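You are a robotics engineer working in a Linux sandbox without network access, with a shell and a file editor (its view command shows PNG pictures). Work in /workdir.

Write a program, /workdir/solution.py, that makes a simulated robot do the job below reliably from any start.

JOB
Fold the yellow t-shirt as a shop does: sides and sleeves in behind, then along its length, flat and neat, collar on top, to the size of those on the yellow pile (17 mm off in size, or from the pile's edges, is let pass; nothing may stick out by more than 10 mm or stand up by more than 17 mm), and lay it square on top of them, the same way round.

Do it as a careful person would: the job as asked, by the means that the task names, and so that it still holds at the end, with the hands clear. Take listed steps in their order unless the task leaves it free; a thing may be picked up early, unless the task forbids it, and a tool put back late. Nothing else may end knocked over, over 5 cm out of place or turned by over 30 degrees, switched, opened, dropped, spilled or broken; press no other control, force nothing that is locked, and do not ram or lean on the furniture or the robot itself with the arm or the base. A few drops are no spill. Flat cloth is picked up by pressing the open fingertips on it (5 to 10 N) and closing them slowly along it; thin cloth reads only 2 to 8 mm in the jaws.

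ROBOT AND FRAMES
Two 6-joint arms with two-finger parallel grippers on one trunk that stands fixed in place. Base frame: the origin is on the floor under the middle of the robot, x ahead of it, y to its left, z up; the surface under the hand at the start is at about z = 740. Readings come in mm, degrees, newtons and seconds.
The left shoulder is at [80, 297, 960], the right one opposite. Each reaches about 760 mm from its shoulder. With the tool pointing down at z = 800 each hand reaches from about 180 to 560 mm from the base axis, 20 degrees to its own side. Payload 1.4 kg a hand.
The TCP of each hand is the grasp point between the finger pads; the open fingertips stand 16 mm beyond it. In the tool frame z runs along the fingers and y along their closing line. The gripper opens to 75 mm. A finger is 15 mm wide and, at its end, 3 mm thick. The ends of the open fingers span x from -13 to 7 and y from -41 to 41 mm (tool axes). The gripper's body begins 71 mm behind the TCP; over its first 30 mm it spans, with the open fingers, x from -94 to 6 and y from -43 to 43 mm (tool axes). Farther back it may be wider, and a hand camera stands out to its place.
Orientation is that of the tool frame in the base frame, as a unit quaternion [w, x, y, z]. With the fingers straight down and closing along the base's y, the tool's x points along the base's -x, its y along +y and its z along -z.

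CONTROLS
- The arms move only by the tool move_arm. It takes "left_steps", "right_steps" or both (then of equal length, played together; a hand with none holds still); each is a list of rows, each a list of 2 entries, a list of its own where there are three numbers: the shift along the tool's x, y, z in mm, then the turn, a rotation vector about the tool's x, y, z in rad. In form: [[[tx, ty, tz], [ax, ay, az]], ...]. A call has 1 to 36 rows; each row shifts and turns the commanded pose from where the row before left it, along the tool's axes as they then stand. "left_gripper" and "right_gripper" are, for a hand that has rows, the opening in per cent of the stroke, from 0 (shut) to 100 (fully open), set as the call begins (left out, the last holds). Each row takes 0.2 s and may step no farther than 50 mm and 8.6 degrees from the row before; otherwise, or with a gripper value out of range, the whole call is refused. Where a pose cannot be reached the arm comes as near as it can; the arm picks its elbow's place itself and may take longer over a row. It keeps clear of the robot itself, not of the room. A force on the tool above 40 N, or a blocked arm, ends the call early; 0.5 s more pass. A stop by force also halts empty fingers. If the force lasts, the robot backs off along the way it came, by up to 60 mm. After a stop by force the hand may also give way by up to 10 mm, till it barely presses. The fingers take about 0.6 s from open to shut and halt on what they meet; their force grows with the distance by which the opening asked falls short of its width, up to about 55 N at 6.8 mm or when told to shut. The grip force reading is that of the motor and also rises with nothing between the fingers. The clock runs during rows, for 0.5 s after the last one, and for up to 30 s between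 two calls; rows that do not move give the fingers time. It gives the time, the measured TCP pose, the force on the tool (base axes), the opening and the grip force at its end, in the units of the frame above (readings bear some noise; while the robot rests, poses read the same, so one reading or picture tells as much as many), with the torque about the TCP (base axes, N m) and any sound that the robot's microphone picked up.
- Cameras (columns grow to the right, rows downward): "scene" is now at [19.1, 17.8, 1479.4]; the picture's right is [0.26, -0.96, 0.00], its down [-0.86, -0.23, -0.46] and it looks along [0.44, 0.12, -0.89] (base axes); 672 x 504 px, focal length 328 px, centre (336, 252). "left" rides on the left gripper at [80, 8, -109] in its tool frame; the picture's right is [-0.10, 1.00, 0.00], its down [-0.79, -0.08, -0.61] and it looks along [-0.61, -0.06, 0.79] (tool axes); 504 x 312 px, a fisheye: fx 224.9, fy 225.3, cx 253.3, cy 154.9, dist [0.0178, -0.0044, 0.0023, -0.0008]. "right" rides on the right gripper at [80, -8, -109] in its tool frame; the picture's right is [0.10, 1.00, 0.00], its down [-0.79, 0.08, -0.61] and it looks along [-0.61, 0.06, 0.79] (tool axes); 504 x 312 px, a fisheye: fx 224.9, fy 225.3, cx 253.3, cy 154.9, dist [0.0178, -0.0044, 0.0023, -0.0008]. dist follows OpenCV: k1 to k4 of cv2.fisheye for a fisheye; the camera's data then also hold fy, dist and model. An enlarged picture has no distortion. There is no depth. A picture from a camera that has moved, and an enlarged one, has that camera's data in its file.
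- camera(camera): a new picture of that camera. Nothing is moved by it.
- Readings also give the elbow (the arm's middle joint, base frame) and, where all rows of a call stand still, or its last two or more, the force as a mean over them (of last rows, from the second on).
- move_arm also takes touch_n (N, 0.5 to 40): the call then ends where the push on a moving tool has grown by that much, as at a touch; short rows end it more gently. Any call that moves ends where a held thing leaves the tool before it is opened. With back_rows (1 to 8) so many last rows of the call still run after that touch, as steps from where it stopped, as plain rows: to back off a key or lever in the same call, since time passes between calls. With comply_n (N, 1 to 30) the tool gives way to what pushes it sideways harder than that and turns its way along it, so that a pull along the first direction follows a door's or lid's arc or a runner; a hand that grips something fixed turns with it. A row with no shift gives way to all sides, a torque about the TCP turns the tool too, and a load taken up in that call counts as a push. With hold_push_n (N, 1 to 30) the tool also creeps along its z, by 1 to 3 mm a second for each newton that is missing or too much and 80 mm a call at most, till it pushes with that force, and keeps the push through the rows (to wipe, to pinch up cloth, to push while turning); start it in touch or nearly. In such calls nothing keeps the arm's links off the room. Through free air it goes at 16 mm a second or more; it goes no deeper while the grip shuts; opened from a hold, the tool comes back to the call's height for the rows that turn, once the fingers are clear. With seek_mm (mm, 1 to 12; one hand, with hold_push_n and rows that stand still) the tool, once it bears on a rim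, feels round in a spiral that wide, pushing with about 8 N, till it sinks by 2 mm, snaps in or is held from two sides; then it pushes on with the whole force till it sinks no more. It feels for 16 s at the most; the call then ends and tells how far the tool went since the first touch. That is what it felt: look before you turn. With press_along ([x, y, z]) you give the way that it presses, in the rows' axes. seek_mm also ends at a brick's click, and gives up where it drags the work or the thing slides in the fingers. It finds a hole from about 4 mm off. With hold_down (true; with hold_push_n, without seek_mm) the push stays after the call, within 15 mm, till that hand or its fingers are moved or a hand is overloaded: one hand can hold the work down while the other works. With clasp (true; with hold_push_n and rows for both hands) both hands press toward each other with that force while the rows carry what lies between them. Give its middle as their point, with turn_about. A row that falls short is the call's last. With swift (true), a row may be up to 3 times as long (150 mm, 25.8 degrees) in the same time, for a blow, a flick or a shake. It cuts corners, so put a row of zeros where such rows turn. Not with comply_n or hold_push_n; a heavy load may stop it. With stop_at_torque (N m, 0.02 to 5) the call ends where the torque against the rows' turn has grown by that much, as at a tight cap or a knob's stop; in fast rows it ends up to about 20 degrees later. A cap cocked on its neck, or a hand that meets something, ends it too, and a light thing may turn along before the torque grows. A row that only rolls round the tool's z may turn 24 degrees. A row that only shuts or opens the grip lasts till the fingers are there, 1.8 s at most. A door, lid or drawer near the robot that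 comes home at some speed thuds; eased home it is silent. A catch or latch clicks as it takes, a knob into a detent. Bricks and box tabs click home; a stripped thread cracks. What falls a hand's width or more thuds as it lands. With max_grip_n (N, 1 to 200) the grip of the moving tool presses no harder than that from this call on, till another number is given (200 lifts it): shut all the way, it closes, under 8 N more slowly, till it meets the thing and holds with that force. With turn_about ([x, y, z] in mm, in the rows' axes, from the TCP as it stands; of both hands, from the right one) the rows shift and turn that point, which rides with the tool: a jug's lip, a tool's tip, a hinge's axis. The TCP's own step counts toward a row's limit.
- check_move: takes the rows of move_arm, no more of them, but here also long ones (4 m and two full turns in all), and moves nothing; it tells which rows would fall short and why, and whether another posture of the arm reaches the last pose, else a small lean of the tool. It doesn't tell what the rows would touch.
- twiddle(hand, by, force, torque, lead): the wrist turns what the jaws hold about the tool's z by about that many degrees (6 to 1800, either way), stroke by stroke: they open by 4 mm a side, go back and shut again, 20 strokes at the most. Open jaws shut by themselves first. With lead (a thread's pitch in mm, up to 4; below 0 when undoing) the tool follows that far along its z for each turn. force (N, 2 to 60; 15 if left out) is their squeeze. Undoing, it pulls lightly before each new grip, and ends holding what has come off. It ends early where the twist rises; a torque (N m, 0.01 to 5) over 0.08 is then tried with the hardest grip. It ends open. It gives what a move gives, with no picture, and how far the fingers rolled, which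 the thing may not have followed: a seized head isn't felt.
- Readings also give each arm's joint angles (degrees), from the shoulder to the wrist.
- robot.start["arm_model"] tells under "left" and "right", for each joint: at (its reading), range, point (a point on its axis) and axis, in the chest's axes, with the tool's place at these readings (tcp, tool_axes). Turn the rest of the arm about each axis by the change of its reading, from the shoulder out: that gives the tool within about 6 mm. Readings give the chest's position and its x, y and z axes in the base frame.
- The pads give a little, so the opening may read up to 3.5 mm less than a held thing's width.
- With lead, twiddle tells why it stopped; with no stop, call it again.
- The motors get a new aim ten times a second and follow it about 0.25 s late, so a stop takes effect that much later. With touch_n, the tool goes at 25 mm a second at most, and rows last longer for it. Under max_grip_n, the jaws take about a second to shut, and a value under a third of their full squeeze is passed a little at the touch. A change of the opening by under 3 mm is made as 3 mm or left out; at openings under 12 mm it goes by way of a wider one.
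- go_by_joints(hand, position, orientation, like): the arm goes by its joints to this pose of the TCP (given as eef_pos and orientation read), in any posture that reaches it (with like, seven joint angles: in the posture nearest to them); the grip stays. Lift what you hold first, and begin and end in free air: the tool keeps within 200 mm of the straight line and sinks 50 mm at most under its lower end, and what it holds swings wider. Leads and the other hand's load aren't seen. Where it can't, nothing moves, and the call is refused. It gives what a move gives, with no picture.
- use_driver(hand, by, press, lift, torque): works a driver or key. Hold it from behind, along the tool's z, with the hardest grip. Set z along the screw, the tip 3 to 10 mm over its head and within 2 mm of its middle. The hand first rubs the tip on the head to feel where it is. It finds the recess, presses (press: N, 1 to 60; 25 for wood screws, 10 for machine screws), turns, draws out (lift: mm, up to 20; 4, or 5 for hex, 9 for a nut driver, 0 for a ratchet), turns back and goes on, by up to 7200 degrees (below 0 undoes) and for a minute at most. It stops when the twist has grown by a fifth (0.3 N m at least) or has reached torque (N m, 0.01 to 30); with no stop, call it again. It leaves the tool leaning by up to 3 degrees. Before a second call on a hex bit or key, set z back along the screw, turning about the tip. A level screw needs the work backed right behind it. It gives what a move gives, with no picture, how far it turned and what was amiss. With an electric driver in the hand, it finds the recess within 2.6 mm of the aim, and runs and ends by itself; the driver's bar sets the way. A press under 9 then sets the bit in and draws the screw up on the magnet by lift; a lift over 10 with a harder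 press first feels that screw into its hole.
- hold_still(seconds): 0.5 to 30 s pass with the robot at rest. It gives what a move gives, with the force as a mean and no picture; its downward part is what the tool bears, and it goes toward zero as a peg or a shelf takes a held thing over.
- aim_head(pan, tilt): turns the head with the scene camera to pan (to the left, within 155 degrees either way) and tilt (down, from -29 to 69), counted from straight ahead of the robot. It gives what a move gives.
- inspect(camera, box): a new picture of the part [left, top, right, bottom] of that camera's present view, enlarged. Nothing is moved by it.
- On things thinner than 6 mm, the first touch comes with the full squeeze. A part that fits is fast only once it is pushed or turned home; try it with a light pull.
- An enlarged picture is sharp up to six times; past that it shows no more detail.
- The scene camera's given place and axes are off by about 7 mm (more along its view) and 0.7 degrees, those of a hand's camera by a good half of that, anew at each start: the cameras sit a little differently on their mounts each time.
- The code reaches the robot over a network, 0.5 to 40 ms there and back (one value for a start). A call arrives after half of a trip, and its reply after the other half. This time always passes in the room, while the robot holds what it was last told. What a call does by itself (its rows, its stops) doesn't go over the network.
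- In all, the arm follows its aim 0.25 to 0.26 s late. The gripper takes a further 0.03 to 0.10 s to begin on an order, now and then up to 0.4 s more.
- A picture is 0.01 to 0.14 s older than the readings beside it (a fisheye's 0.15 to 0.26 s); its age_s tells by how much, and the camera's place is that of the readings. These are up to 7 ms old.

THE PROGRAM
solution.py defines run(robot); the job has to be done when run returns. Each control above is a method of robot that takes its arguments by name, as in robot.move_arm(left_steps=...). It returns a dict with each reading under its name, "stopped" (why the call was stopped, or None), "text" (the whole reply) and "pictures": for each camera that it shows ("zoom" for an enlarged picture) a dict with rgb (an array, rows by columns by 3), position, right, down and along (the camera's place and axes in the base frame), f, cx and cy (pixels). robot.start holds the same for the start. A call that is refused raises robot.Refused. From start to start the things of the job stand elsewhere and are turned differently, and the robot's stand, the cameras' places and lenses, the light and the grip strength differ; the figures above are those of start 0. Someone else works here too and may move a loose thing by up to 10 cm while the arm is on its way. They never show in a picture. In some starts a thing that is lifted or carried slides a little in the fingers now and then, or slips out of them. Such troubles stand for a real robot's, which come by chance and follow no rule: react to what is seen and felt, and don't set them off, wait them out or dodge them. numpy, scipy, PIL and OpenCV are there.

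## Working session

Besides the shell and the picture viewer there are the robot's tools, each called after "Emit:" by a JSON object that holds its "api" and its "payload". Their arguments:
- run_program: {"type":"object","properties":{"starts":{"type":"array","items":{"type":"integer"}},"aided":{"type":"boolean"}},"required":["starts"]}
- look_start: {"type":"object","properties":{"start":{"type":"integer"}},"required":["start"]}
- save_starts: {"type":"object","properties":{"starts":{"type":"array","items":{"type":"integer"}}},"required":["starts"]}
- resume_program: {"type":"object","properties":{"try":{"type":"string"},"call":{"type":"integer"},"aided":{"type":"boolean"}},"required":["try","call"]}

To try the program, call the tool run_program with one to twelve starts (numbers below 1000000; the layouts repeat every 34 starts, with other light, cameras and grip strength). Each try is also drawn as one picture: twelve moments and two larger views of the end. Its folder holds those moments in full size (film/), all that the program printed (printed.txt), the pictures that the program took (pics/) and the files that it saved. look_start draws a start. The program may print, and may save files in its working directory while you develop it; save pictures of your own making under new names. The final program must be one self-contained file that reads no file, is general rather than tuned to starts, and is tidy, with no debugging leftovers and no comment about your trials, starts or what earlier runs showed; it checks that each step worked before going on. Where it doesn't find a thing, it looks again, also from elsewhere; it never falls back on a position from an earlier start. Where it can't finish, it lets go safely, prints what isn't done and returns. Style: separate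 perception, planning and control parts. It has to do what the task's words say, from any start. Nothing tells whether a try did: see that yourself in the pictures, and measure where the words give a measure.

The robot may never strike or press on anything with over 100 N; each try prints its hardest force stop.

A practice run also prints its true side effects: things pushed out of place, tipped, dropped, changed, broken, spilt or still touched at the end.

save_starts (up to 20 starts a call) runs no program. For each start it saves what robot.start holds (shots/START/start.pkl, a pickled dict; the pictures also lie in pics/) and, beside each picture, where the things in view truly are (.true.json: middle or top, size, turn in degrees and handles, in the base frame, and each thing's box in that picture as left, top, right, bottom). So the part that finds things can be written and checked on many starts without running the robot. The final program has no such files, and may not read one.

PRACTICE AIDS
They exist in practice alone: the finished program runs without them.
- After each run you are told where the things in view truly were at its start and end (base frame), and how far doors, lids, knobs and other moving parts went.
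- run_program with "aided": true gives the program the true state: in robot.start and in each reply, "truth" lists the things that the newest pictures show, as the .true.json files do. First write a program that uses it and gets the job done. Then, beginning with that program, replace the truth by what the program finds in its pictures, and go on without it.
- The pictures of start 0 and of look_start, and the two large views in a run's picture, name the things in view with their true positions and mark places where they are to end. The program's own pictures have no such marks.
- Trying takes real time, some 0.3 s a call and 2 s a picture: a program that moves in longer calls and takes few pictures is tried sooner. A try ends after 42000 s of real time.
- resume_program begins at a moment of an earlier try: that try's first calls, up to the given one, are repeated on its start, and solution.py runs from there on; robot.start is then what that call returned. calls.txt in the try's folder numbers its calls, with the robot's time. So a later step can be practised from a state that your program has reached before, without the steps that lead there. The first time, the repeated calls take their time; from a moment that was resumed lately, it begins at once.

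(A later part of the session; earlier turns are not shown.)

```bash
cd /workdir/dev; cat job11.py p19.py
```

```text
PARK = {"left": Goal(np.array([150.0, 540, 1000]), 70, 10, slack=1), "right": Goal(np.array([90.0, -540, 1000]), -82, 10, slack=1)}
SIDE = {"left": 1, "right": -1}
def above(xy, z=0.0): return np.r_[xy, TABLE_Z + z]
def wrap(degrees): return (degrees + 180) % 360 - 180
def between(a, b, shift, turn, length=432):
    mid = a.at(length / 2, 0) + shift * (b.at(length / 2, 0) - a.at(length / 2, 0))
    return centred(mid, a.angle + turn * (b.angle - a.angle), length)
def half_outline(hem, shoulder):
    """face down, with the flap on the +v side folded in"""
    return np.vstack([[(0, hem), (418, shoulder)], OUTLINE[OUTLINE[:, 1] < 80][:-1], [(0, -164.5)]])
def trailing_angle(start, end, angle, length=240.0):
    """The way that a thing lies after its front was towed in a straight line."""
    way = bearing(end - start); off = np.radians(wrap(angle - way))
    return angle + np.degrees(2 * np.arctan(np.tan(off / 2) * np.exp(-np.linalg.norm(end - start) / length)) - off)

def turning_frames(start, end, pile, count=6, diagonal=-42.0):
    """The shirt's places while it is turned: it is shifted mostly along the held diagonal, and keeps off the pile."""
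    angles = np.linspace(start.angle, end.angle, count + 1)
    ease = [np.outer(direction(a), direction(a)) + 0.12 * np.eye(2) for a in (angles[1:] + angles[:-1]) / 2 + diagonal]
    middles = np.tile(start.at(216, 0), (count + 1, 1))
    first, rim = 0, along_outline(pile, 10)
    while first < count:
        pull = np.linalg.solve(sum(ease[first:]), end.at(216, 0) - middles[first])
        middles[first + 1] = middles[first] + ease[first] @ pull
        first += 1
        for _ in range(20 * (first < count)):
            if cKDTree(rim).query(centred(middles[first], angles[first], 432).at(*along_outline(OUTLINE, 10).T))[0].min() > 30: break
            middles[first, 1] += 6
    return [centred(middle, angle, 432) for middle, angle in zip(middles, angles)]
def arc_frame(start, end, share):
    """The frame that far along the one steady curve which leads from start to end."""
    turn = np.radians(wrap(end.angle - start.angle)); chord = end.origin - start.origin
    scale = share * np.sinc(share * turn / 2 / np.pi) / np.sinc(turn / 2 / np.pi)
    return Frame(start.origin + scale * np.linalg.norm(chord) * direction(bearing(chord) + np.degrees(turn) * (share - 1) / 2), start.angle + share * np.degrees(turn))
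def pull_point(start, end, v, middle=112.0):
    """Where along the line v the folded shirt has to be pulled to follow that curve."""
    turn = wrap(end.angle - start.angle); chord = end.at(middle, 0) - start.at(middle, 0)
    way = direction(bearing(chord) - start.angle - turn / 2); lever = 80 ** 2 * np.radians(turn) / np.linalg.norm(chord)
    return float(np.clip(middle + lever * way[1] + (v + lever * way[0]) * way[0] / way[1], 45, 160))


MIDDLE, SPREAD = 112.0, 80.0
def towed(frame, grip, path):
    """The folded shirt's frames while its point `grip` is drawn along the path."""
    lever, angle, frames = np.subtract(grip, (MIDDLE, 0)), frame.angle, [frame]
    for a, b in zip(path, path[1:]):
        arm, step = Frame((0, 0), angle).at(*lever), b - a
        angle += np.degrees((arm[0] * step[1] - arm[1] * step[0]) / (lever @ lever + SPREAD ** 2))
        frames.append(Frame(b - Frame((0, 0), angle).at(*grip), angle))
    return frames
def tow_route(start, end, grip, count=40):
    """Frames along the gently bowed pull that ends at the right angle, and the greatest and least side slip on its last part."""
    a, b = start.at(*grip), end.at(*grip); share = np.linspace(0, 1, count + 1)[:, None]
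    def path(bow): return a + share * (b - a) + 4 * bow * share * (1 - share) * direction(bearing(b - a) + 90)
    bows = np.linspace(70, -70, 15)
    bow = np.interp(0, [wrap(towed(start, grip, path(x))[-1].angle - end.angle) for x in bows], bows)
    frames, points = towed(start, grip, path(bow)), path(bow)
    slip = [wrap(bearing(q - p) - F.angle - bearing(np.subtract(grip, (MIDDLE, 0)))) for F, p, q in zip(frames, points, points[1:])]
    return frames, np.array(slip)
def clearance(a, b):
    """The gap between two folded shirts."""
    beyond = np.abs(b.local(along_outline(rect(a, 0, 225), 8)) - (MIDDLE, 0)) - (114, 94)
    return np.where(beyond.max(1) < 0, beyond.max(1), np.linalg.norm(np.maximum(beyond, 0), axis=1)).min()
def staging(start, end, grip, slip, gap):
    """Where the folded shirt has to lie to be drawn onto the pile by that point, with that much side slip."""
    lever = np.subtract(grip, (MIDDLE, 0)); frame = end
    while clearance(frame, end) < gap or min(clearance(arc_frame(start, frame, share), end) for share in (0.7, 0.8, 0.9)) < 14:
        hand = frame.at(*grip)
        frame = towed(frame, grip, [hand, hand - 5 * direction(frame.angle + bearing(lever) + slip)])[-1]
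    return frame
def plan_approach(start, end, base):
    """The corner to pull by, and where the folded shirt is first to be put (None if it lies well)."""
    def reach(frame, u): return np.linalg.norm(frame.at(u, -55) - base)
    plans = []
    for at, way, cost in ((50, -1, 0), (70, -1, 3), (158, 1, 4), (144, 1, 7.5)):
        grip = (at + 6 * way, -52)
        frames, slip = tow_route(start, end, grip); late = slip[len(slip) // 3:] * way
        if clearance(start, end) > 14 and abs(frames[-1].angle - end.angle) < 1:
            plans.append((cost - 3 + max(late.max() - 16, -late.min() - 10, np.abs(slip).max() - 28, 0) / 2, at, None))
        for slip in (0, 10, 20):
            for gap in (14, 40):
                frame = staging(start, end, grip, slip * way, gap); u = pull_point(start, frame, -55)
                plans.append((cost + (slip / 14) ** 2 + (gap < 20) + max(reach(frame, u) - 570, 0) / 15 + max(reach(frame, at) - 540, 0) / 15
                              + max(230 - rect(frame, 0, 225)[:, 0].min(), 0) / 10 + (u in (45, 160)), at, frame))
    return min(plans, key=lambda plan: plan[0])

class Job:
    def __init__(self, robot):
        self.robot, self.m = robot, Motion(robot)
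        robot.aim_head(pan=-10, tilt=60)
        self.scene = self.corners = self.slab = None
    def zoom(self, poly, z=750):
        px = self.scene.project(np.c_[poly, np.full(len(poly), z)])
        mid, half = (px.max(0) + px.min(0)) / 2, ((px.max(0) - px.min(0)) / 2 / (4, 3)).max() * np.array([4, 3])
        half = np.minimum(half, (336, 252)); mid = np.clip(mid, half, (672, 504) - half)
        r = self.robot.inspect(camera="scene", box=[int(x) for x in np.r_[mid - half, mid + half]])
        for t in r.get("truth", []):
            if "own_corners" in t and len(t["corners"]) == 4: self.corners = np.array(t["corners"], float)
            if "own_corners" not in t and "folded" in t["name"] and t["centre"][2] > 762: self.slab = np.array(t["centre"][:2], float), wrap(t["yaw"] + 90)
            if "own_corners" in t: note(f"  TRUTH top {t['top_z']} own {t['own_corners']} neck {t.get('neck')} corners {t['corners']}".replace(".0", ""))
            elif "folded" in t["name"]: note(f"  SLAB {t['centre']} {t['yaw'] + 90} tilt {t['tilt']}".replace(".0", ""))
        return Camera(r["pictures"]["zoom"])
    def look(self, poly=None, z=CLOTH_Z):
        self.m.travel(PARK)
        if poly is None:
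            self.scene = Camera(self.robot.camera(camera="scene")["pictures"]["scene"])
        self.view = View([self.scene] if poly is None else [self.zoom(poly)], z)
        return self.view
    def calibrate(self, hands, field, z=CLOTH_Z):
        for h in hands:
            cam = Camera(self.robot.camera(camera=h)["pictures"][h]); a = self.m.arms[h]
            a.learn_fingers(cam); a.learn_place(cam, self.view.grid, field, z)
    def cost(self, hand, goals):
        q, total = None, 0.0
        for goal in goals:
            q, miss = self.m.chains[hand].solve(goal, q); total += miss
        return total
    def best(self, hand, ways):
        costs = [self.cost(hand, way) for way in ways]; note(f"  costs {hand} {np.round(costs).astype(int)}")
        return ways[int(np.argmin(costs))]
    def press(self, goals, harder=0, load=7.0, learn=True):
        m = self.m; todo = goals
        for depth in (2, 7, 12, 17):
            m.glide([{h: g.but(-UP * depth) for h, g in todo.items()}], step=9.5)
            todo = {h: g for h, g in todo.items() if m.arms[h].force[2] < 5 and m.arms[h].tip[2] - g.tip[2] + depth < 5}
            if not todo: break
        m.bear({h: load + harder for h in goals})
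        weak = {h: load + harder for h in goals if m.arms[h].force[2] < 0.8 * load}
        if weak: note(f"  weak {list(weak)}"); m.bear(weak)
        state(m, f"press {depth}", goals)
        for h, g in goals.items():
            arm = m.arms[h]
            if learn and abs(arm.tip[2] - g.tip[2]) < 14:
                arm.learn_touch(max(g.tip[2] + 1, TABLE_Z + (arm.opening / 2 + 3) * abs(np.sin(np.radians(g.tilt)))), 2.5)
    def peek(self, h): self.robot.inspect(camera=h, box=[172, 110, 332, 230])
    def pinch(self, goals, field, opening=40, z=CLOTH_Z, deeper=None, show=(), scoop=None, least=None):
        m = self.m
        if field is not None:
            m.travel({h: g.but(UP * 70) for h, g in goals.items()}, opening, rest=2)
            self.calibrate(goals, field, z)
        todo, self.tries = dict(goals), {}
        for attempt in range(3):
            m.glide([{h: g.but(UP * 26) for h, g in todo.items()}], step=15, opening=opening + 8 * attempt)
            self.press(todo, 2 * attempt)
            for h in show:
                if h in todo: self.peek(h)
            self.tries.update({h: attempt for h in todo})
            if scoop and any(np.any(scoop[h]) for h in todo):
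                for h, g in todo.items(): m.arms[h].goal = replace(m.chains[h].goal(m.arms[h].q, g.heading), slack=g.slack, floor=g.floor)
                m.glide([{h: m.arms[h].goal.but(scoop[h]) for h in todo}], step=max(np.linalg.norm(scoop[h]) for h in todo) / 3 + 0.1, opening=0, rest=4, forces={h: -UP * 7 for h in todo})
            else: m.grip(todo, 0, max_grip_n=40)
            for h in show:
                if h in todo: self.peek(h)
            note("  landed " + str({h: ((m.arms[h].tip - goals[h].tip).round(1), m.arms[h].opening, m.arms[h].force[2]) for h in todo}))
            todo = {h: g.but(deeper[h] if deeper else 0) for h, g in todo.items() if not (least[h] if least and not attempt else 0.8) < m.arms[h].opening < 12}
            if not todo: return True
            note("  MISSED " + str(list(todo)))
            if attempt == 2: return False
            m.grip(todo, 26)
            m.glide([{h: g.but(UP * 48) for h, g in todo.items()}], step=20)
    def release(self, ways, opening=40):
        m = self.m
        state(m, "laid", ways)
        m.grip(ways, opening)
        m.glide([{h: m.arms[h].goal.but(w, slack=0.5) for h, w in ways.items()}], step=20)
    def turn(self, shape, F1, field, pile, lift):
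        m = self.m; F0 = shape.frame
        frames = turning_frames(F0, F1, pile); note(f"  middles {[F.at(216, 0).round().tolist() for F in frames]}")
        def way(heading, uv, lean):
            return [Goal(above(F.at(*uv), lift if i else 2), heading + F.angle - F0.angle, lean, slack=0.6 if i else 0) for i, F in enumerate(frames)]
        chosen = {}
        for h, holds, lean in (("left", [(30, 135)], 5), ("right", [(362, -165), (325, -205), (280, -185), (230, -135)], 20)):
            for hold in holds:
                uv = F0.local(shape.at(*hold))
                chosen[h] = self.best(h, [way(x, uv, lean)[::3] for x in range(-60, 141, 20)])
                if self.cost(h, chosen[h]) < 25: break
            note(f"  hold {h} {hold} heading {chosen[h][0].heading}")
        self.pinch({h: w[0] for h, w in chosen.items()}, field)
        ways = {h: way(w[0].heading, F0.local(m.arms[h].tip[:2]), w[0].lean) for h, w in chosen.items()}
        m.glide([{h: w[0].but(UP * lift) for h, w in ways.items()}] + [{h: w[i] for h, w in ways.items()} for i in range(1, len(frames))], step=25)
        self.release({h: UP * 55 for h in ways})
    def flip(self, shape, G, hem, shoulder, field, path, taut=16):
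        m = self.m; F = shape.frame
        spots = {"left": (26, -hem), "right": (394, -shoulder)}
        g = {h: Goal(above(shape.at(*spots[h]), 2), F.angle + 180, 12) for h in HANDS}
        self.pinch(g, field)
        span = np.linalg.norm((m.arms["left"].tip - m.arms["right"].tip)[:2]) + taut
        end = {"left": np.array([26, hem * 0.96]), "right": np.array([26 + span, shoulder * 0.97])}
        def line(back, z, slack=1.0, G=G):
            return {h: Goal(above(G.at(end[h][0], end[h][1] - back), z), G.angle + 180, 12, slack=slack) for h in HANDS}
        first = {h: g[h].but(np.r_[F.v * 20, 60], slack=.5) for h in HANDS}
        start, top = Frame(F.at(0, -2 * hem + 40), F.angle), Frame(G.at(0, -path[0][0]), G.angle)
        rise = [line(0, z, G=between(start, top, shift, turn)) for shift, turn, z in ((0.15, 0.1, 190), (0.5, 0.5, 310))]
        m.glide([first] + rise + [line(*path[0])], step=35)
        state(m, "top")
        m.glide([line(*p) for p in path[1:]] + [line(0, 14, .5)], step=25)
        self.release({h: np.r_[G.v * 12, 55] for h in g})
    def fold_over(self, shape, mask, widths, field, high, opening=42, inside=28):
        m = self.m; F = shape.frame
        u, v = side_edge(self.view, mask, F, 1, (10, 400)); far = line_fit(u, v); note(f"  far edge {v[::43]}")
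        line = [F.at(u, np.polyval(far, u) - w) for u, w in zip((0, 400), widths)]
        L = Frame(line[0], bearing(line[1] - line[0]))
        rim = {"left": (16, -164.5), "right": (322, -251)}
        held = {h: L.local(shape.at(*rim[h]) + F.v * inside) for h in HANDS}
        g = {h: Goal(above(L.at(held[h][0], held[h][1] - opening / 2), 2), F.angle + 180, 8, -2.5 * (h == "right")) for h in HANDS}
        self.pinch(g, field, opening, deeper={"left": np.r_[F.v * 4, 0], "right": np.r_[F.v * 10, 0]}, least={"left": 0.8, "right": 1.85})
        for h, more in (("left", 8), ("right", 14)): held[h][1] += more * self.tries[h]
        note(f"  held {held} got { {h: L.local(m.arms[h].tip[:2]) for h in g} }")
        view = View([self.zoom(rect(F, -60, 500, 300))]); keep("p", view, F)
        mask = view.blob(rect(F, 0, 400, 70)); moved = {h: 0.0 for h in HANDS}
        if mask is not None:
            u2, v2 = side_edge(view, mask & self.free, F, 1, (10, 400)); change = v2 - np.interp(u2, u, v); fine = np.abs(change) < 40
            note(f"  far edge moved {change[::43]}")
            if fine.sum() > 200: moved = {h: np.clip(np.polyval(line_fit(u2[fine], change[fine]), held[h][0]), -28, 5) for h in HANDS}
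        ends = {"left": 24, "right": high}
        def arc(share):
            goals = {}
            for h in HANDS:
                r = max(-held[h][1], 35); a = share * (np.pi - np.arcsin((ends[h] - 18) / r))
                z = ends[h] if share == 1 else max(8 + 10 * share + (0.8 + 0.2 * share ** 3) * r * np.sin(a), ends[h] + 5 if share > 0.5 else 0)
                v = -r * np.cos(a) - 3 * share + moved[h] - (opening / 2 + moved[h]) * (1 - share) ** 3
                goals[h] = replace(g[h], tip=above(L.at(held[h][0], v), z), slack=.4, tilt=0)
            return goals
        m.glide([arc(s) for s in (0.14, 0.32, 0.52, 0.72, 0.88, 1)], step=22)
        state(m, "laid")
        m._call({h: [[[0, 0, 0], [0, 0, 0]]] for h in HANDS}, None, left_gripper=66, right_gripper=90)
        m.glide([{h: m.arms[h].goal.but(np.r_[F.v * 12, 50], slack=0.5) for h in HANDS}], step=20)
    def fold_length(self, S, end, corners, mask, field, high, length, in_turn, inside=42, tilt=3, target=(220, -50)):
        m = self.m; opening = inside + 12
        ring = S.local(self.view.contour(mask)); model = np.c_[ring, outward_normals(ring, 5)][ring[:, 0] < 105][::2]
        lean = {"left": 33, "right": 25}
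        g = {h: Goal(above(S.at(corners[h][0] - inside + opening / 2, corners[h][1]), 3 + (h == "left")), wrap(S.angle + 90 * SIDE[h]), lean[h], {"left": 6, "right": -tilt}[h], slack=0.02, floor=TABLE_Z + 36 * (h == "right")) for h in HANDS}
        deeper = {h: np.r_[-S.u * 5 + S.v * SIDE[h] * 4, 0] for h in HANDS}
        if in_turn:
            self.pinch({"left": replace(g["left"], lean=16, tilt=5)}, field, opening, 746, deeper=deeper, show=["left"], scoop={"left": np.r_[-S.u * 9, -2]}); tries = self.tries
            m.glide([{"left": replace(g["left"], tip=m.arms["left"].tip + UP * 12, lean=35, tilt=3)}])
            self.pinch({"right": replace(g["right"], lean=23)}, field, opening, 746, deeper=deeper, show=["right"]); self.tries.update(tries)
        else: self.pinch(g, field, opening, 746, deeper=deeper, show=HANDS, scoop={"left": np.r_[-S.u * 14, -2], "right": np.zeros(3)})
        note(f"  corners {corners} got { {h: S.local(m.arms[h].tip[:2]) for h in g} }")
        spot = {h: corners[h][0] - {"left": 32 if in_turn else 27, "right": inside}[h] - 9 * self.tries[h] for h in g}; held = np.mean(list(spot.values()))
        def pair(F, u, z, rise, spread=4, slack=0.3, lean=0):
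            more = {h: (spot[h] - held) * direction(rise) for h in HANDS}
            return {h: replace(g[h], tip=above(F.at(u + more[h][0], corners[h][1] - SIDE[h] * spread), z + more[h][1]), slack=slack, tilt=lean * SIDE[h], heading=g[h].heading + F.angle - S.angle) for h in HANDS}
        lifted = S.at(held + 34, 0); route = [pair(S, held + 20, 30, 10, 1, lean=tilt), pair(S, held + 34, 150, 40, lean=tilt)]
        for share in (0.33, 0.67, 1):
            at = lifted + share * (np.array(target) - lifted); F = Frame(at, trailing_angle(lifted, at, S.angle))
            route.append(pair(F, 0, 150 + 35 * share, 50, lean=tilt))
        m.glide(route, step=22)
        state(m, "towed")
        guess = Frame(F.at(95 - held, 0), F.angle)
        view = View([self.zoom(rect(guess, -90, 260, 190))], 746)
        mask = view.blob(rect(guess, 0, 90, 70)); H = guess
        if mask is not None:
            H, share = follow_edges(view, mask & self.free, model, guess)
            note(f"  hem guess {guess.origin} {guess.angle:.1f} found {guess.local(H.origin)} {H.angle - guess.angle:.1f} share {share:.2f} hands {H.local(at)}")
            keep("t", view, guess, [H.at(*model[:, :2].T)[i:i + 1] for i in range(0, len(model), 2)], u=(-90, 300), v=(-160, 160))
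            if share < 0.35: H = guess
        fold = end - length; r = held - fold
        last = np.sqrt(r ** 2 - (high - 25) ** 2)
        m.glide([pair(H, H.local(at)[0] - 12, 184, 60), pair(H, fold + 40, 178, 85), pair(H, fold - 40, 165, 110), pair(H, fold - 0.62 * r, max(125, high + 30), 135), pair(H, fold - 0.9 * last, max(80, high + 12), 160), pair(H, fold - last, high, 180)], step=22)
        P = Frame(H.at(fold, 0), wrap(H.angle + 180))
        keep("l", View([self.zoom(rect(P, -60, 290, 200))]), P, [rect(P, 0, 225)], z=764, u=(-40, 255), v=(-150, 150))
        self.release({h: np.r_[-H.u * 10 - H.v * SIDE[h] * 12, 45] for h in g}, 68)
        return P
    def side_pinch(self, K, at, edge, field, tilt=14, scoop=14, opening=54, outside=11, lean=10):
        m = self.m; h = "right"; half = opening / 2 * np.cos(np.radians(tilt)); arm = m.arms[h]
        g = Goal(above(K.at(at, edge - outside + half), (opening / 2 + 3) * np.sin(np.radians(tilt))), K.angle, lean, tilt, floor=TABLE_Z + 36)
        m.travel({h: g.but(UP * 80)}, opening, rest=2)
        self.calibrate([h], field, 754)
        m.glide([{h: g.but(UP * 36)}], step=15)
        self.press({h: g}, learn=False)
        arm.goal = replace(g, tip=arm.tip); self.peek(h)
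        m.glide([{h: arm.goal.but(np.r_[K.v * scoop, 0.7 * (TABLE_Z + 2 - g.tip[2])])}], step=scoop / 4, opening=0, rest=3, forces={h: -UP * 7})
        state(m, "shut", [h]); self.peek(h)
        got = K.local(arm.tip[:2]); note(f"  got {got} edge {edge} at {at}")
        now = arm.chain.goal(arm.q, K.angle); self.clamp = now.heading - K.angle, now.lean
        return got
    def holding(self, F, grip, z, tilt):
        return {"right": Goal(above(F.at(*grip), z), F.angle + self.clamp[0], self.clamp[1], tilt, floor=TABLE_Z + 16, firm=1)}
    def let_go(self, F):
        m = self.m; m.grip(["right"], 30)
        m.glide([{"right": m.arms["right"].goal.but(np.r_[-F.v * out, up])} for out, up in ((10, 25), (48, 80))], step=18)
    def stage(self, K, S, edges, field):
        m = self.m; h = "right"; arm = m.arms[h]
        at = pull_point(K, S, -55); edge = float(np.interp(at, *edges["right"]))
        u, v = self.side_pinch(K, at, edge, field)[0], edge + 32
        span = np.linalg.norm(S.at(u, v) - K.at(u, v)); note(f"  stage at {at:.0f} got {u:.0f} span {span:.0f} turn {S.angle - K.angle:.0f} to {S.origin} {S.angle:.1f}")
        shares = np.linspace(0, 1, int(span / 24) + 2)[1:]
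        route = [self.holding(arc_frame(K, S, share), (u, v), 24 if share < 1 else 16, 18) for share in shares]
        m.glide([{h: arm.goal.but(UP * 20, tilt=16)}] + route, step=30); state(m, "staged", [h])
        self.let_go(S)
    def drag(self, K, at, length, edges, Q, mask, field, top, tilt, mark):
        m = self.m; h = "right"; arm = m.arms[h]; way = np.sign(at - MIDDLE)
        T = centred(Q.at(110, 0), Q.angle, length)
        before = self.corners
        edge = float(np.interp(at, *edges["right"]))
        got = self.side_pinch(K, at, edge, field)
        pull = np.array([got[0] + 6 * way, edge + 41]); lever = pull - (MIDDLE, 0)
        grip = got + ((-12, 5) if way < 0 else (3, -2))
        frames, slip = tow_route(K, centred(Q.at(110, 0), Q.angle - 2 * way, length), pull)
        table = np.array([(*F.at(*pull), F.angle) for F in frames]); gone = np.r_[0, np.cumsum(np.linalg.norm(np.diff(table[:, :2], axis=0), axis=1))]; span = gone[-1]
        note(f"  drag at {at:.0f} grip {grip} span {span:.0f} turn {T.angle - K.angle:.0f} slip {slip[::8]} end {frames[-1].angle - T.angle:.1f} T {T.origin} {T.angle:.1f} clamp {np.array(self.clamp)}")
        def place(left):
            x, y, angle = (np.interp(span - left, gone, c) for c in table.T)
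            return Frame((x, y) - Frame((0, 0), angle).at(*pull), angle)
        def height(left): return np.interp(left, (8, 20, 34, 52, 280, 320, 400), (58, 76, 96, top, top, 76, 24))
        def goal(left): return self.holding(place(left), grip, height(left), np.interp(height(left), (24, 58), (18, tilt)))
        def route(a, b): return [goal(left) for left in np.linspace(a, b, int((a - b) / 24) + 2)[1:]]
        shots = {}
        def shoot(tag):
            shots[tag] = dict(arm.true_camera(Camera(self.robot.camera(camera=h)["pictures"][h])).__dict__, tip=arm.tip, corners=self.corners, slab=self.slab)
            pickle.dump((shots, K.origin, K.angle, T.origin, T.angle, length, before), open("shots.pkl", "wb"))
        def check(tag, guess, z=810):
            state(m, tag, [h])
            camera = self.zoom(rect(T, -70, 300, 200), 800); P, score = mark.find(camera, guess, z)
            note(f"  PRINT {tag} {T.local(P.at(length / 2, 0)) - (length / 2, 0)} {P.angle - T.angle:.1f} score {score:.2f} grip in it {P.local(arm.tip[:2])} planned {guess.angle - T.angle:.1f}")
            keep(tag, View([camera]), Q, [rect(Q, -6, 223)], z=800, u=(-60, 280), v=(-150, 220)); shoot(tag)
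        def truth_error():
            """where the centre has to go and by what it has to turn (aided)"""
            if self.corners is None: return np.zeros(2), 0.0
            def ordered(c, angle): l = Frame(c.mean(0), angle).local(c); return c[np.argsort(np.arctan2(l[:, 1], l[:, 0]))]
            a, b = ordered(before[:, :2], K.angle), ordered(self.corners[:, :2], T.angle)
            box = bearing((a[1] - a[0]) + (a[2] - a[3]) + np.array([[0, 1], [-1, 0]]) @ ((a[3] - a[0]) + (a[2] - a[1])))
            use = [i for i in range(4) if i != (0 if way < 0 else 1)]; p, q = a[use] - a[use].mean(0), b[use] - b[use].mean(0)
            turn = np.degrees(np.arctan2((p[:, 0] * q[:, 1] - p[:, 1] * q[:, 0]).sum(), (p * q).sum()))
            centre = b[use].mean(0) + Frame((0, 0), turn).at(*(a.mean(0) + 7 * direction(box) - a[use].mean(0)))
            slab = self.slab or (Q.at(108, 0), Q.angle)
            shift, by = slab[0] - centre, wrap(slab[1] - box - turn); note(f"  TRUE ERROR {-Frame((0, 0), T.angle).local(shift)} {-by:.1f}")
            return shift, by
        m.glide([self.holding(K, grip, 18, tilt)], step=20, rest=1); shoot("ref")
        m.glide([goal(span - 8)] + route(span - 8, 90), step=30); check("b", place(75), 815)
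        m.glide(route(90, 52) + [goal(34), goal(20), goal(8)], step=25); check("d", T)
        F = place(8)
        for tag in "ef":
            shift, by = truth_error(); shift = shift * min(1, 30 / (np.linalg.norm(shift) + 1e-6))
            F = centred(F.at(length / 2, 0) + shift, F.angle + np.clip(1.2 * by, -14, 14), length)
            m.glide([self.holding(F, grip, 58, tilt)], step=8); check(tag, T)
        truth_error()
        self.let_go(T)
        self.truth_error = truth_error
        return T
    def survey(self, P, z, name):
        m = self.m; arm = m.arms["right"]; shots = []
        for dv in (45, -45):
            m.travel({"right": Goal(above(P.at(95, dv), z + 125), P.angle, -8, slack=0.6)}, 75, rest=2)
            camera = Camera(self.robot.camera(camera="right")["pictures"]["right"])
            px = arm.true_camera(camera).project(np.c_[along_outline(rect(P, -25, 255, 125), 20), np.full(len(along_outline(rect(P, -25, 255, 125), 20)), TABLE_Z + z)])
            box = [int(x) for x in np.r_[np.maximum(px.min(0), 0), np.minimum(px.max(0), (504, 312))]]
            try: r = self.robot.inspect(camera="right", box=box)
            except self.robot.Refused as e: note(f"  survey refused {e}"); continue
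            c = arm.true_camera(Camera(r["pictures"]["zoom"])); shots.append(dict(c.__dict__))
        pickle.dump((P.origin, P.angle, z, shots), open(f"survey_{name}.pkl", "wb"))

def run(robot):
    J = Job(robot); m = J.m
    view = J.look(); F, share = find_flat_shirt(view)
    Q, share = find_pile(view, F.at(*OUTLINE.T)); note(f"START {F.origin} {F.angle:.1f} pile {Q.at(108, 0)} {Q.angle:.1f}")
    J.free = view.grid.fill(rect(Q, -20, 235, 112)) == 0
    def shape_of(F, outline, name):
        view = J.look(rect(F, -60, 500, 300)); mask = view.blob(rect(F, 0, 400)) & J.free
        s = Shape(view.contour(mask), F, outline)
        note(f"{name}: shift {F.local(s.frame.origin)} {s.frame.angle - F.angle:.1f} share {s.share:.2f} strain {s.strain:.1f}")
        keep(name, view, s.frame, [s.at(*along_outline(outline, 10).T)])
        return s, mask, view.grid.distance(mask)
    def measure(F, length, z, name):
        view = J.look(rect(F, -60, length + 60, 200), z); mask = view.blob(rect(F, 0, length - 30)) & J.free
        S = square_up(view, mask, F, length)
        (ul, vl), (ur, vr) = side_edge(view, mask, S, 1, (10, length - 35)), side_edge(view, mask, S, -1, (10, length - 35))
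        ev, eu = end_edge(view, mask, S, 1, (-85, 85)); end = np.percentile(eu, 95); k = len(vl) // 9
        note(f"{name}: at {S.origin} {S.angle:.1f} shift {F.local(S.origin)} {S.angle - F.angle:.1f} left {vl[::k]} right {vr[::k]} end {end:.0f} {eu[::17]}")
        keep(name, view, S, [rect(S, 0, length)], z=z, u=(-40, length + 30), v=(-150, 150))
        return S, end, {"left": (ul, vl), "right": (ur, vr), "end": (ev, eu)}, mask, view.grid.distance(mask)
    path = [(362, 380), (362, 352), (300, 320), (215, 240), (45, 42)]
    lift, high3, top, tilt = 6, 55, 100, 24
    s, mask, field = shape_of(F, OUTLINE, "0")
    T = centred((np.clip(F.at(216, 0)[0], 470, 490), 165), -84, 432)
    J.turn(s, T, field, rect(Q, -6, 223), lift)
    s, mask, field = shape_of(T, OUTLINE, "1")
    hem, shoulder = 96, 99
    F = centred((530, 70), -135, 432)
    J.flip(s, Frame(F.at(0, -27), F.angle), hem, shoulder, field, path)
    s, mask, field = shape_of(F, half_outline(hem, shoulder), "2")
    J.fold_over(s, mask, (184, 188), field, 50)
    S, end, edges, mask, field = measure(s.frame, 430, 746, "3")
    S = Frame(S.origin, wrap(S.angle))
    corners = {}
    for h, name in (("left", "right"), ("right", "left")):
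        v = np.median(edges[name][1][-35:-5]) + {'left': 18, 'right': -17}[h]; corners[h] = (float(np.interp(v, *edges["end"])), float(v))
    K = J.fold_length(S, end, corners, mask, field, high3, 238, VAR % 2 == 1)
    K, end, edges, mask, field = measure(K, 225, 754, "5")
    Q, share = find_pile(View([J.zoom(rect(Q, -120, 350, 220))]), rect(K, 0, 225, 100)); note(f"PILE {Q.at(108, 0)} {Q.angle:.1f} share {share:.2f}")
    cost, at, S = plan_approach(K, centred(Q.at(110, 0), Q.angle, end), m.chains["right"].points[0][:2]); note(f"PLAN cost {cost:.1f} at {at} {S and (S.at(112, 0), round(S.angle))}")
    if S is not None:
        J.stage(K, S, edges, field)
        K, end, edges, mask, field = measure(S, 225, 754, "7")
    mark = Print(J.view.cameras[-1], K, 768)
    length = end
    T = J.drag(K, at, length, edges, Q, mask, field, top, tilt, mark)
    view = J.look(rect(Q, -100, 330, 200), 790)
    J.truth_error()
    P, score = mark.find(view.cameras[-1], T, 810)
    note(f"  PRINT end {T.local(P.at(length / 2, 0)) - (length / 2, 0)} {P.angle - T.angle:.1f} score {score:.2f}")
    keep("6", view, Q, [rect(Q, -6, 223)], z=795, u=(-60, 280), v=(-150, 150))
    J.survey(T, 62, "6"); m.travel(PARK)
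    state(m, "end")
```

```bash
cd /workdir/dev; cat fake.py off.py t43.py t39.py t38.py t42.py tops.py; cat /tmp/fk.sh; ls /workdir/runs | tail -14; ls /workdir/runs/026_start462 /workdir/runs/026_start462/pics
```

```text
"""dry run: perfect arms, still pictures"""
import sys,os,pickle,json,numpy as np
os.makedirs('/tmp/fake_start'+sys.argv[1],exist_ok=True); os.chdir('/tmp/fake_start'+sys.argv[1]); open('log.txt','w')
exec(open('/workdir/solution.py').read())
s=int(sys.argv[1])%34
class R:
    class Refused(Exception): pass
    def __init__(self):
        self.start=pickle.load(open(f'/workdir/shots/{s}/start.pkl','rb')); self.r=dict(self.start); self.r['stopped']=None
        self.r['truth']=json.load(open(f'/workdir/shots/{s}/pics/000_scene.true.json'))['things']
        self.C={h:Chain(self.start,h) for h in HANDS}; self.q={h:self.C[h].zero.copy() for h in HANDS}; self.cmd={h:(self.C[h].tcp,self.C[h].tool) for h in HANDS}
    def aim_head(self,**k): return self.r
    def hold_still(self,**k): return self.r
    def camera(self,camera): return self.r
    def inspect(self,camera,box): return dict(self.r,pictures={'zoom':self.r['pictures']['scene']})
    def move_arm(self,**k):
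        self.n=getattr(self,"n",0)+1
        for h in HANDS:
            if h+'_steps' not in k: continue
            assert len(k[h+'_steps'])<=36
            for sh,tu in k[h+'_steps']:
                assert np.linalg.norm(sh)<=50 and np.linalg.norm(tu)<=.15
                p,T=self.cmd[h]; self.cmd[h]=p,T=p+T@sh,T@Rot.from_rotvec(tu).as_matrix()
                for _ in range(4):
                    a,A,pts,ax=self.C[h].forward(self.q[h]); Jm=np.vstack([cross(ax,a-pts).T,ax.T*100])
                    self.q[h]=self.q[h]+np.linalg.solve(Jm.T@Jm+np.eye(6),Jm.T@np.r_[p-a,100*Rot.from_matrix(T@A.T).as_rotvec()])
            a,A,_,_=self.C[h].forward(self.q[h]); d=np.degrees(self.q[h])
            self.r[h+'_joint angles']=[d[0],d[1],0,*d[2:]]; self.r[h+'_eef_pos']=a; x=Rot.from_matrix(A).as_quat(); self.r[h+'_orientation']=[x[3],*x[:3]]
            if h+'_gripper' in k: self.r[h+'_opening']=max(k[h+'_gripper']*.75,2.5)
            n=len(k[h+'_steps'])
        self.r['t']+=n*.2+.5
        return dict(self.r)
FRICTION=FRICTION*0
Arm.learn_place=lambda *a,**k:True; Arm.learn_fingers=lambda *a,**k:None

_n=[0]; _S=Shape
class Shape:
    share=1.;strain=0.
    def __init__(self,edge,frame,outline): self.frame=frame
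    def at(self,u,v): return self.frame.at(u,v)
def side_edge(view,mask,frame,side,r): u=np.arange(*r,dtype=float); return u,np.full(len(u),90.*side)
def square_up(view,mask,frame,length): _n[0]=length; return frame
def end_edge(view,mask,frame,end,r): v=np.arange(*r,dtype=float); return v,np.full(len(v),float(_n[0]) if end>0 else 0.)
def fit_box(view,mask,frame): return frame,229,189
View.blob=lambda self,near,z=None: self.grid.fill(near)>0
_r=R(); _t=_r.r['truth']; _Q=[centred(_t[1]['centre'][:2],_t[1]['yaw']+90,229) if len(_t)>1 else centred((409,-442),-17,229)]
find_pile=lambda view,other:(_Q[0],1.0)
Job.press=lambda self,goals,*a,**k: self.m.glide([goals])
follow_edges=lambda view,mask,model,guess,*a:(guess,1.0)
class Print:
    def __init__(self,*a): pass
    def find(self,camera,guess,z): return guess,1.0
os.environ["FAKE"]="1"
run(_r); print('t',_r.r['t'])
"""offline access to the drags of runs 025/026"""
import sys,glob,json,re,pickle,os,numpy as np,cv2
from PIL import Image
D='/workdir/dev/'
for f in ('head.py','per.py','kin.py','per2.py','per3.py'): exec(open(D+f).read())
np.set_printoptions(precision=1,suppress=True,linewidth=200)
def wrap(d): return (d+180)%360-180
def rect(frame,u0,u1,half=94.5): return frame.at(np.array([u0,u0,u1,u1],float),np.array([half,-half,-half,half]))
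def cam(f):
    j=json.load(open(f[:-4]+'.json')); j['rgb']=np.array(Image.open(f).convert('RGB')); return Camera(j)
def drags(run):
    for d in sorted(glob.glob(f'/workdir/runs/{run}_start*'),key=lambda p:int(p.split('start')[-1].split('_')[0])):
        L=open(d+'/log.txt').read()
        fs=[f for f in sorted(glob.glob(d+'/pics/*zoom.png')) if json.load(open(f[:-4]+'.json'))['position'][2]>1300]
        truths=re.findall(r'TRUTH top (\d+) own .* neck (\S.*?\]|None) corners (\[\[.*\]\])',L)
        yield d,L,fs,truths
exec(open('/workdir/dev/off.py').read())
src=open('/workdir/dev/job11.py').read(); exec(src[src.index('MIDDLE, SPREAD'):src.index('def clearance')])
def fl(s): return np.array(s.split(),float)
DATA=[]
for run in ('025','026'):
  for d,L,fs,tr in drags(run):
    if 'drag at 50' not in L or d[-3:] in('651','354'): continue
    m=re.search(r'^7: at \[([^]]*)\] (\S+).* end (\d+)',L,re.M); K=Frame(fl(m[1]),float(m[2])); length=float(m[3])
    m=re.search(r'drag at 50 grip \[([^]]*)\].* T \[([^]]*)\] (\S+)',L); grip=fl(m[1]); T=Frame(fl(m[2]),float(m[3]))
    m=re.findall(r'got \[([^]]*)\] edge (\S+)',L)[-1]; got,edge=fl(m[0]),float(m[1])
    pull=np.array([got[0]-6,edge+41])
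    frames,slip=tow_route(K,centred(T.at(length/2,0),T.angle+(2 if run=='026' else 0),length),pull)
    slabs=re.findall(r'SLAB \[(-?\d+), (-?\d+), 77\d\] (-?[\d.]+)',L); p0=np.array(slabs[0],float); P=Frame(p0[:2],p0[2])
    seen=T.at(length/2-2,0)-p0[:2]
    tags=['7']+(list('abcd') if run=='025' else list('bdef'))
    tips={t:fl(re.search(r'\[%s\].*\n +r tip=\[([^]]*)\]'%t,L)[1]) for t in tags[1:]}
    C={}
    for t,k in zip(tags,range(9,14)):
        c=np.array(eval(tr[k][2]),float); l=P.local(c[:,:2]); a=(K.angle-P.angle) if t=='7' else 0
        q=Frame(l.mean(0),a).local(l); o=np.argsort(np.arctan2(q[:,1],q[:,0])); C[t]=(np.c_[l[o],c[o,2]],np.r_[P.local(eval(tr[k][1])[:2]),eval(tr[k][1])[2]])
    DATA.append(dict(run=run,d=d,K=K,T=T,P=P,length=length,grip=grip,got=got,edge=edge,frames=frames,slip=slip,tips=tips,C=C,fs=dict(zip(tags+['6'][:run=='026'],fs[9:])),seen=seen))
if __name__=='__main__':
  for e in DATA:
    P=e['P']; print(e['d'][-12:],'turn',round(e['T'].angle-e['K'].angle),'slip',e['slip'][[0,20,-1]],'grip',e['grip'],'got',e['got'],e['edge'],e['length'])
    for t,(c,n) in e['C'].items():
        tip=P.local(e['tips'][t][:2]-e['seen']) if t!='7' else P.local(e['K'].at(*e['got'])-e['seen'])
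        tail=c[1:3,:2].mean(0); w=tail-tip
        print('   ',t,'tip',tip,'tail',tail,'dist %.0f bearing %.1f'%(np.linalg.norm(w),bearing(w)),'far-left %.0f %.1f'%(np.linalg.norm(c[2,:2]-tip),bearing(c[2,:2]-tip)),'z',c[:,2],'neck',n)
import sys,re,glob,numpy as np
np.set_printoptions(precision=0,suppress=True,linewidth=200)
run=sys.argv[1]
def R(a): a=np.radians(a); return np.array([[np.cos(a),-np.sin(a)],[np.sin(a),np.cos(a)]])
for d in sorted(glob.glob(f'/workdir/runs/{run}_start*'),key=lambda p:int(p.split('start')[-1].split('_')[0])):
    L=open(d+'/log.txt').read(); print('==',d[-8:])
    slabs=re.findall(r'SLAB \[(-?\d+), (-?\d+), 77\d\] (-?[\d.]+)',L)
    q=re.search(r'PILE \[ *(\S+) +(\S+) *\] (\S+)',L); qs=np.array(q.groups(),float)
    p0=np.array(slabs[0],float) if slabs else np.array([532,-420,-20.]); pe=np.array(slabs[-1],float) if slabs else p0
    print('  pile',p0,'seen',(qs[:2]-p0[:2])@R(p0[2]),round(qs[2]-p0[2],1),'moved',pe-p0)
    tail=L[L.index('\n5:')-400:]; tag=None;last=None
    for line in tail.split('\n'):
        m=re.match(r'\[(\w+)\]',line)
        if m: tag=m.group(1)
        m=re.match(r' +r tip=\[([^]]*)\]',line)
        if m: tip=np.array(m.group(1).split(),float)
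        m=re.search(r'TRUTH top (\d+) .* corners (\[\[.*\]\])',line)
        if m:
            c=np.array(eval(m.group(2)),float); last=(m.group(1),c)
            if tag in('a','b','c','d','e','f'):
                l=(c[:,:2]-p0[:2])@R(p0[2]); o=np.argsort(np.arctan2(*(l-l.mean(0)).T[::-1])); l=l[o]
                print(f'  {tag} top {m.group(1)} tip {(tip[:2]-p0[:2])@R(p0[2])} {tip[2]:.0f}',' '.join(str(x) for x in l),c[o,2])
        m=re.match(r'([57]): at \[([^]]*)\] (\S+) shift (.*?\] \S+) .* end (\d+)',line)
        if m:
            c=last[1]; l=(c[:,:2]-np.array(m.group(2).split(),float))@R(float(m.group(3))); o=np.argsort(np.arctan2(*(l-l.mean(0)).T[::-1]))
            print(f'  {m.group(1)} top {last[0]} shift {m.group(4)} end {m.group(5)}',' '.join(str(x) for x in l[o]))
        if re.search('drag at|stage at|STOP|SHORT|TRAIL|hard',line): print('   ',line.strip()[:130])
exec(open('/workdir/dev/t37.py').read().split("if __name__")[0])
for s,(x,y,a) in sorted(piles.items(),key=lambda p:p[1][0]):
    T=centred((x,y),a,232); K=centred((420,25),22,232)
    c,at,S=plan_approach(K,T,base); o=f'{s:2d} {x:4.0f} {y:5.0f} {a:4.0f} cost {c:4.1f} at {at} '
    if S is not None:
        u=pull_point(K,S,-55); o+=f'c {S.at(112,0).round()} a {S.angle:.0f} u {u:.0f} R {np.linalg.norm(S.at(u,-55)-base):.0f} gap {clearance(S,T):.0f} min gap {min(clearance(arc_frame(K,S,x),T) for x in np.linspace(0,1,12)):.0f}'
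    fr,sl=tow_route(S or K,T,(at+6*np.sign(at-112),-52)); print(o,sl[::13].round(),round(fr[-1].angle-a,1))
import sys,glob,json,numpy as np,cv2
from viz import sheet
from PIL import Image
ims=[];w=int(sys.argv[4])
for s in sys.argv[2].split(','):
    fs=[f for f in sorted(glob.glob(f'/workdir/runs/{sys.argv[1]}_start{s}/pics/*zoom.png')) if json.load(open(f[:-4]+'.json'))['position'][2]>1300]
    for k in sys.argv[3].split(','):
        i=np.array(Image.open(fs[int(k)]).convert('RGB')); i=cv2.resize(i,(w,w*i.shape[0]//i.shape[1]),interpolation=cv2.INTER_AREA)
        cv2.putText(i,f'{s}:{k}',(3,14),0,.5,(255,255,255),2); ims.append(i)
sheet(ims,'/tmp/a.png',int(sys.argv[5]))
import sys,glob,os,numpy as np,cv2
from viz import sheet
from PIL import Image
# tops.py RUN names(comma) width [starts]
runs=sorted(glob.glob(f'/workdir/runs/{sys.argv[1]}_start*'),key=lambda p:int(p.split('start')[-1].split('_')[0]))
if len(sys.argv)>4: runs=[r for r in runs if r.split('start')[-1] in sys.argv[4].split(',')]
names=sys.argv[2].split(','); w=int(sys.argv[3]); ims=[]
runs=[r for r in runs if any(os.path.exists(f'{r}/top_{n}.png') for n in names)]
for r in runs:
    for n in names:
        f=f'{r}/top_{n}.png'
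        i=np.array(Image.open(f).convert('RGB')) if os.path.exists(f) else np.zeros((560,560,3),np.uint8)
        i=cv2.resize(i,(w,int(w*i.shape[0]/i.shape[1])),interpolation=cv2.INTER_AREA); cv2.putText(i,r.split('start')[-1]+':'+n,(3,14),0,.5,(255,255,255),2); cv2.putText(i,r.split('start')[-1]+':'+n,(3,14),0,.5,(0,0,0),1); ims.append(i)
cols=max(1,1700//w//len(names))*len(names)
sheet(ims,'/tmp/a.png',cols)
#!/bin/sh
cd /workdir/dev
for s in "$@"; do echo "== $s"; python3 fake.py $s 2>&1 | tail -3; grep -E "hard|drag at|PLAN|stage at|travel|SHORT|^[0-9]:" /tmp/fake_start$s/log.txt | sed -E 's/^([0-9]:).*/\1/' | cut -c1-200; done
025_start44
025_start88
026_start462
026_start508
026_start534
026_start551
026_start590
026_start637
026_start651
026_start696
026_start731
026_start751
026_start804
026_start844
/workdir/runs/026_start462:
calls.txt
film
film.png
log.txt
pics
printed.txt
shots.pkl
solution.py
survey_6.pkl
survey_6.pkl.h
top_0.png
top_1.png
top_2.png
top_3.png
top_5.png
top_6.png
top_7.png
top_b.png
top_d.png
top_e.png
top_f.png
top_l.png
top_p.png
top_t.png

/workdir/runs/026_start462/pics:
000_left.json
000_left.png
000_right.json
000_right.png
000_scene.json
000_scene.png
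005_scene.json
005_scene.png
007_zoom.json
007_zoom.png
012_left.json
012_left.png
013_right.json
013_right.png
028_zoom.json
028_zoom.png
033_left.json
033_left.png
034_right.json
034_right.png
054_zoom.json
054_zoom.png
059_left.json
059_left.png
060_right.json
060_right.png
068_zoom.json
068_zoom.png
079_zoom.json
079_zoom.png
083_left.json
083_left.png
089_zoom.json
089_zoom.png
092_zoom.json
092_zoom.png
098_right.json
098_right.png
105_zoom.json
105_zoom.png
107_zoom.json
107_zoom.png
111_zoom.json
111_zoom.png
114_zoom.json
114_zoom.png
121_zoom.json
121_zoom.png
122_zoom.json
122_zoom.png
127_right.json
127_right.png
134_zoom.json
134_zoom.png
136_zoom.json
136_zoom.png
145_zoom.json
145_zoom.png
148_right.json
148_right.png
154_zoom.json
154_zoom.png
156_zoom.json
156_zoom.png
158_right.json
158_right.png
160_zoom.json
160_zoom.png
161_right.json
161_right.png
163_zoom.json
163_zoom.png
164_right.json
164_right.png
167_zoom.json
167_zoom.png
168_right.json
168_right.png
170_zoom.json
170_zoom.png
171_right.json
171_right.png
176_zoom.json
176_zoom.png
180_right.json
180_right.png
181_zoom.json
181_zoom.png
183_right.json
183_right.png
184_zoom.json
184_zoom.png
```

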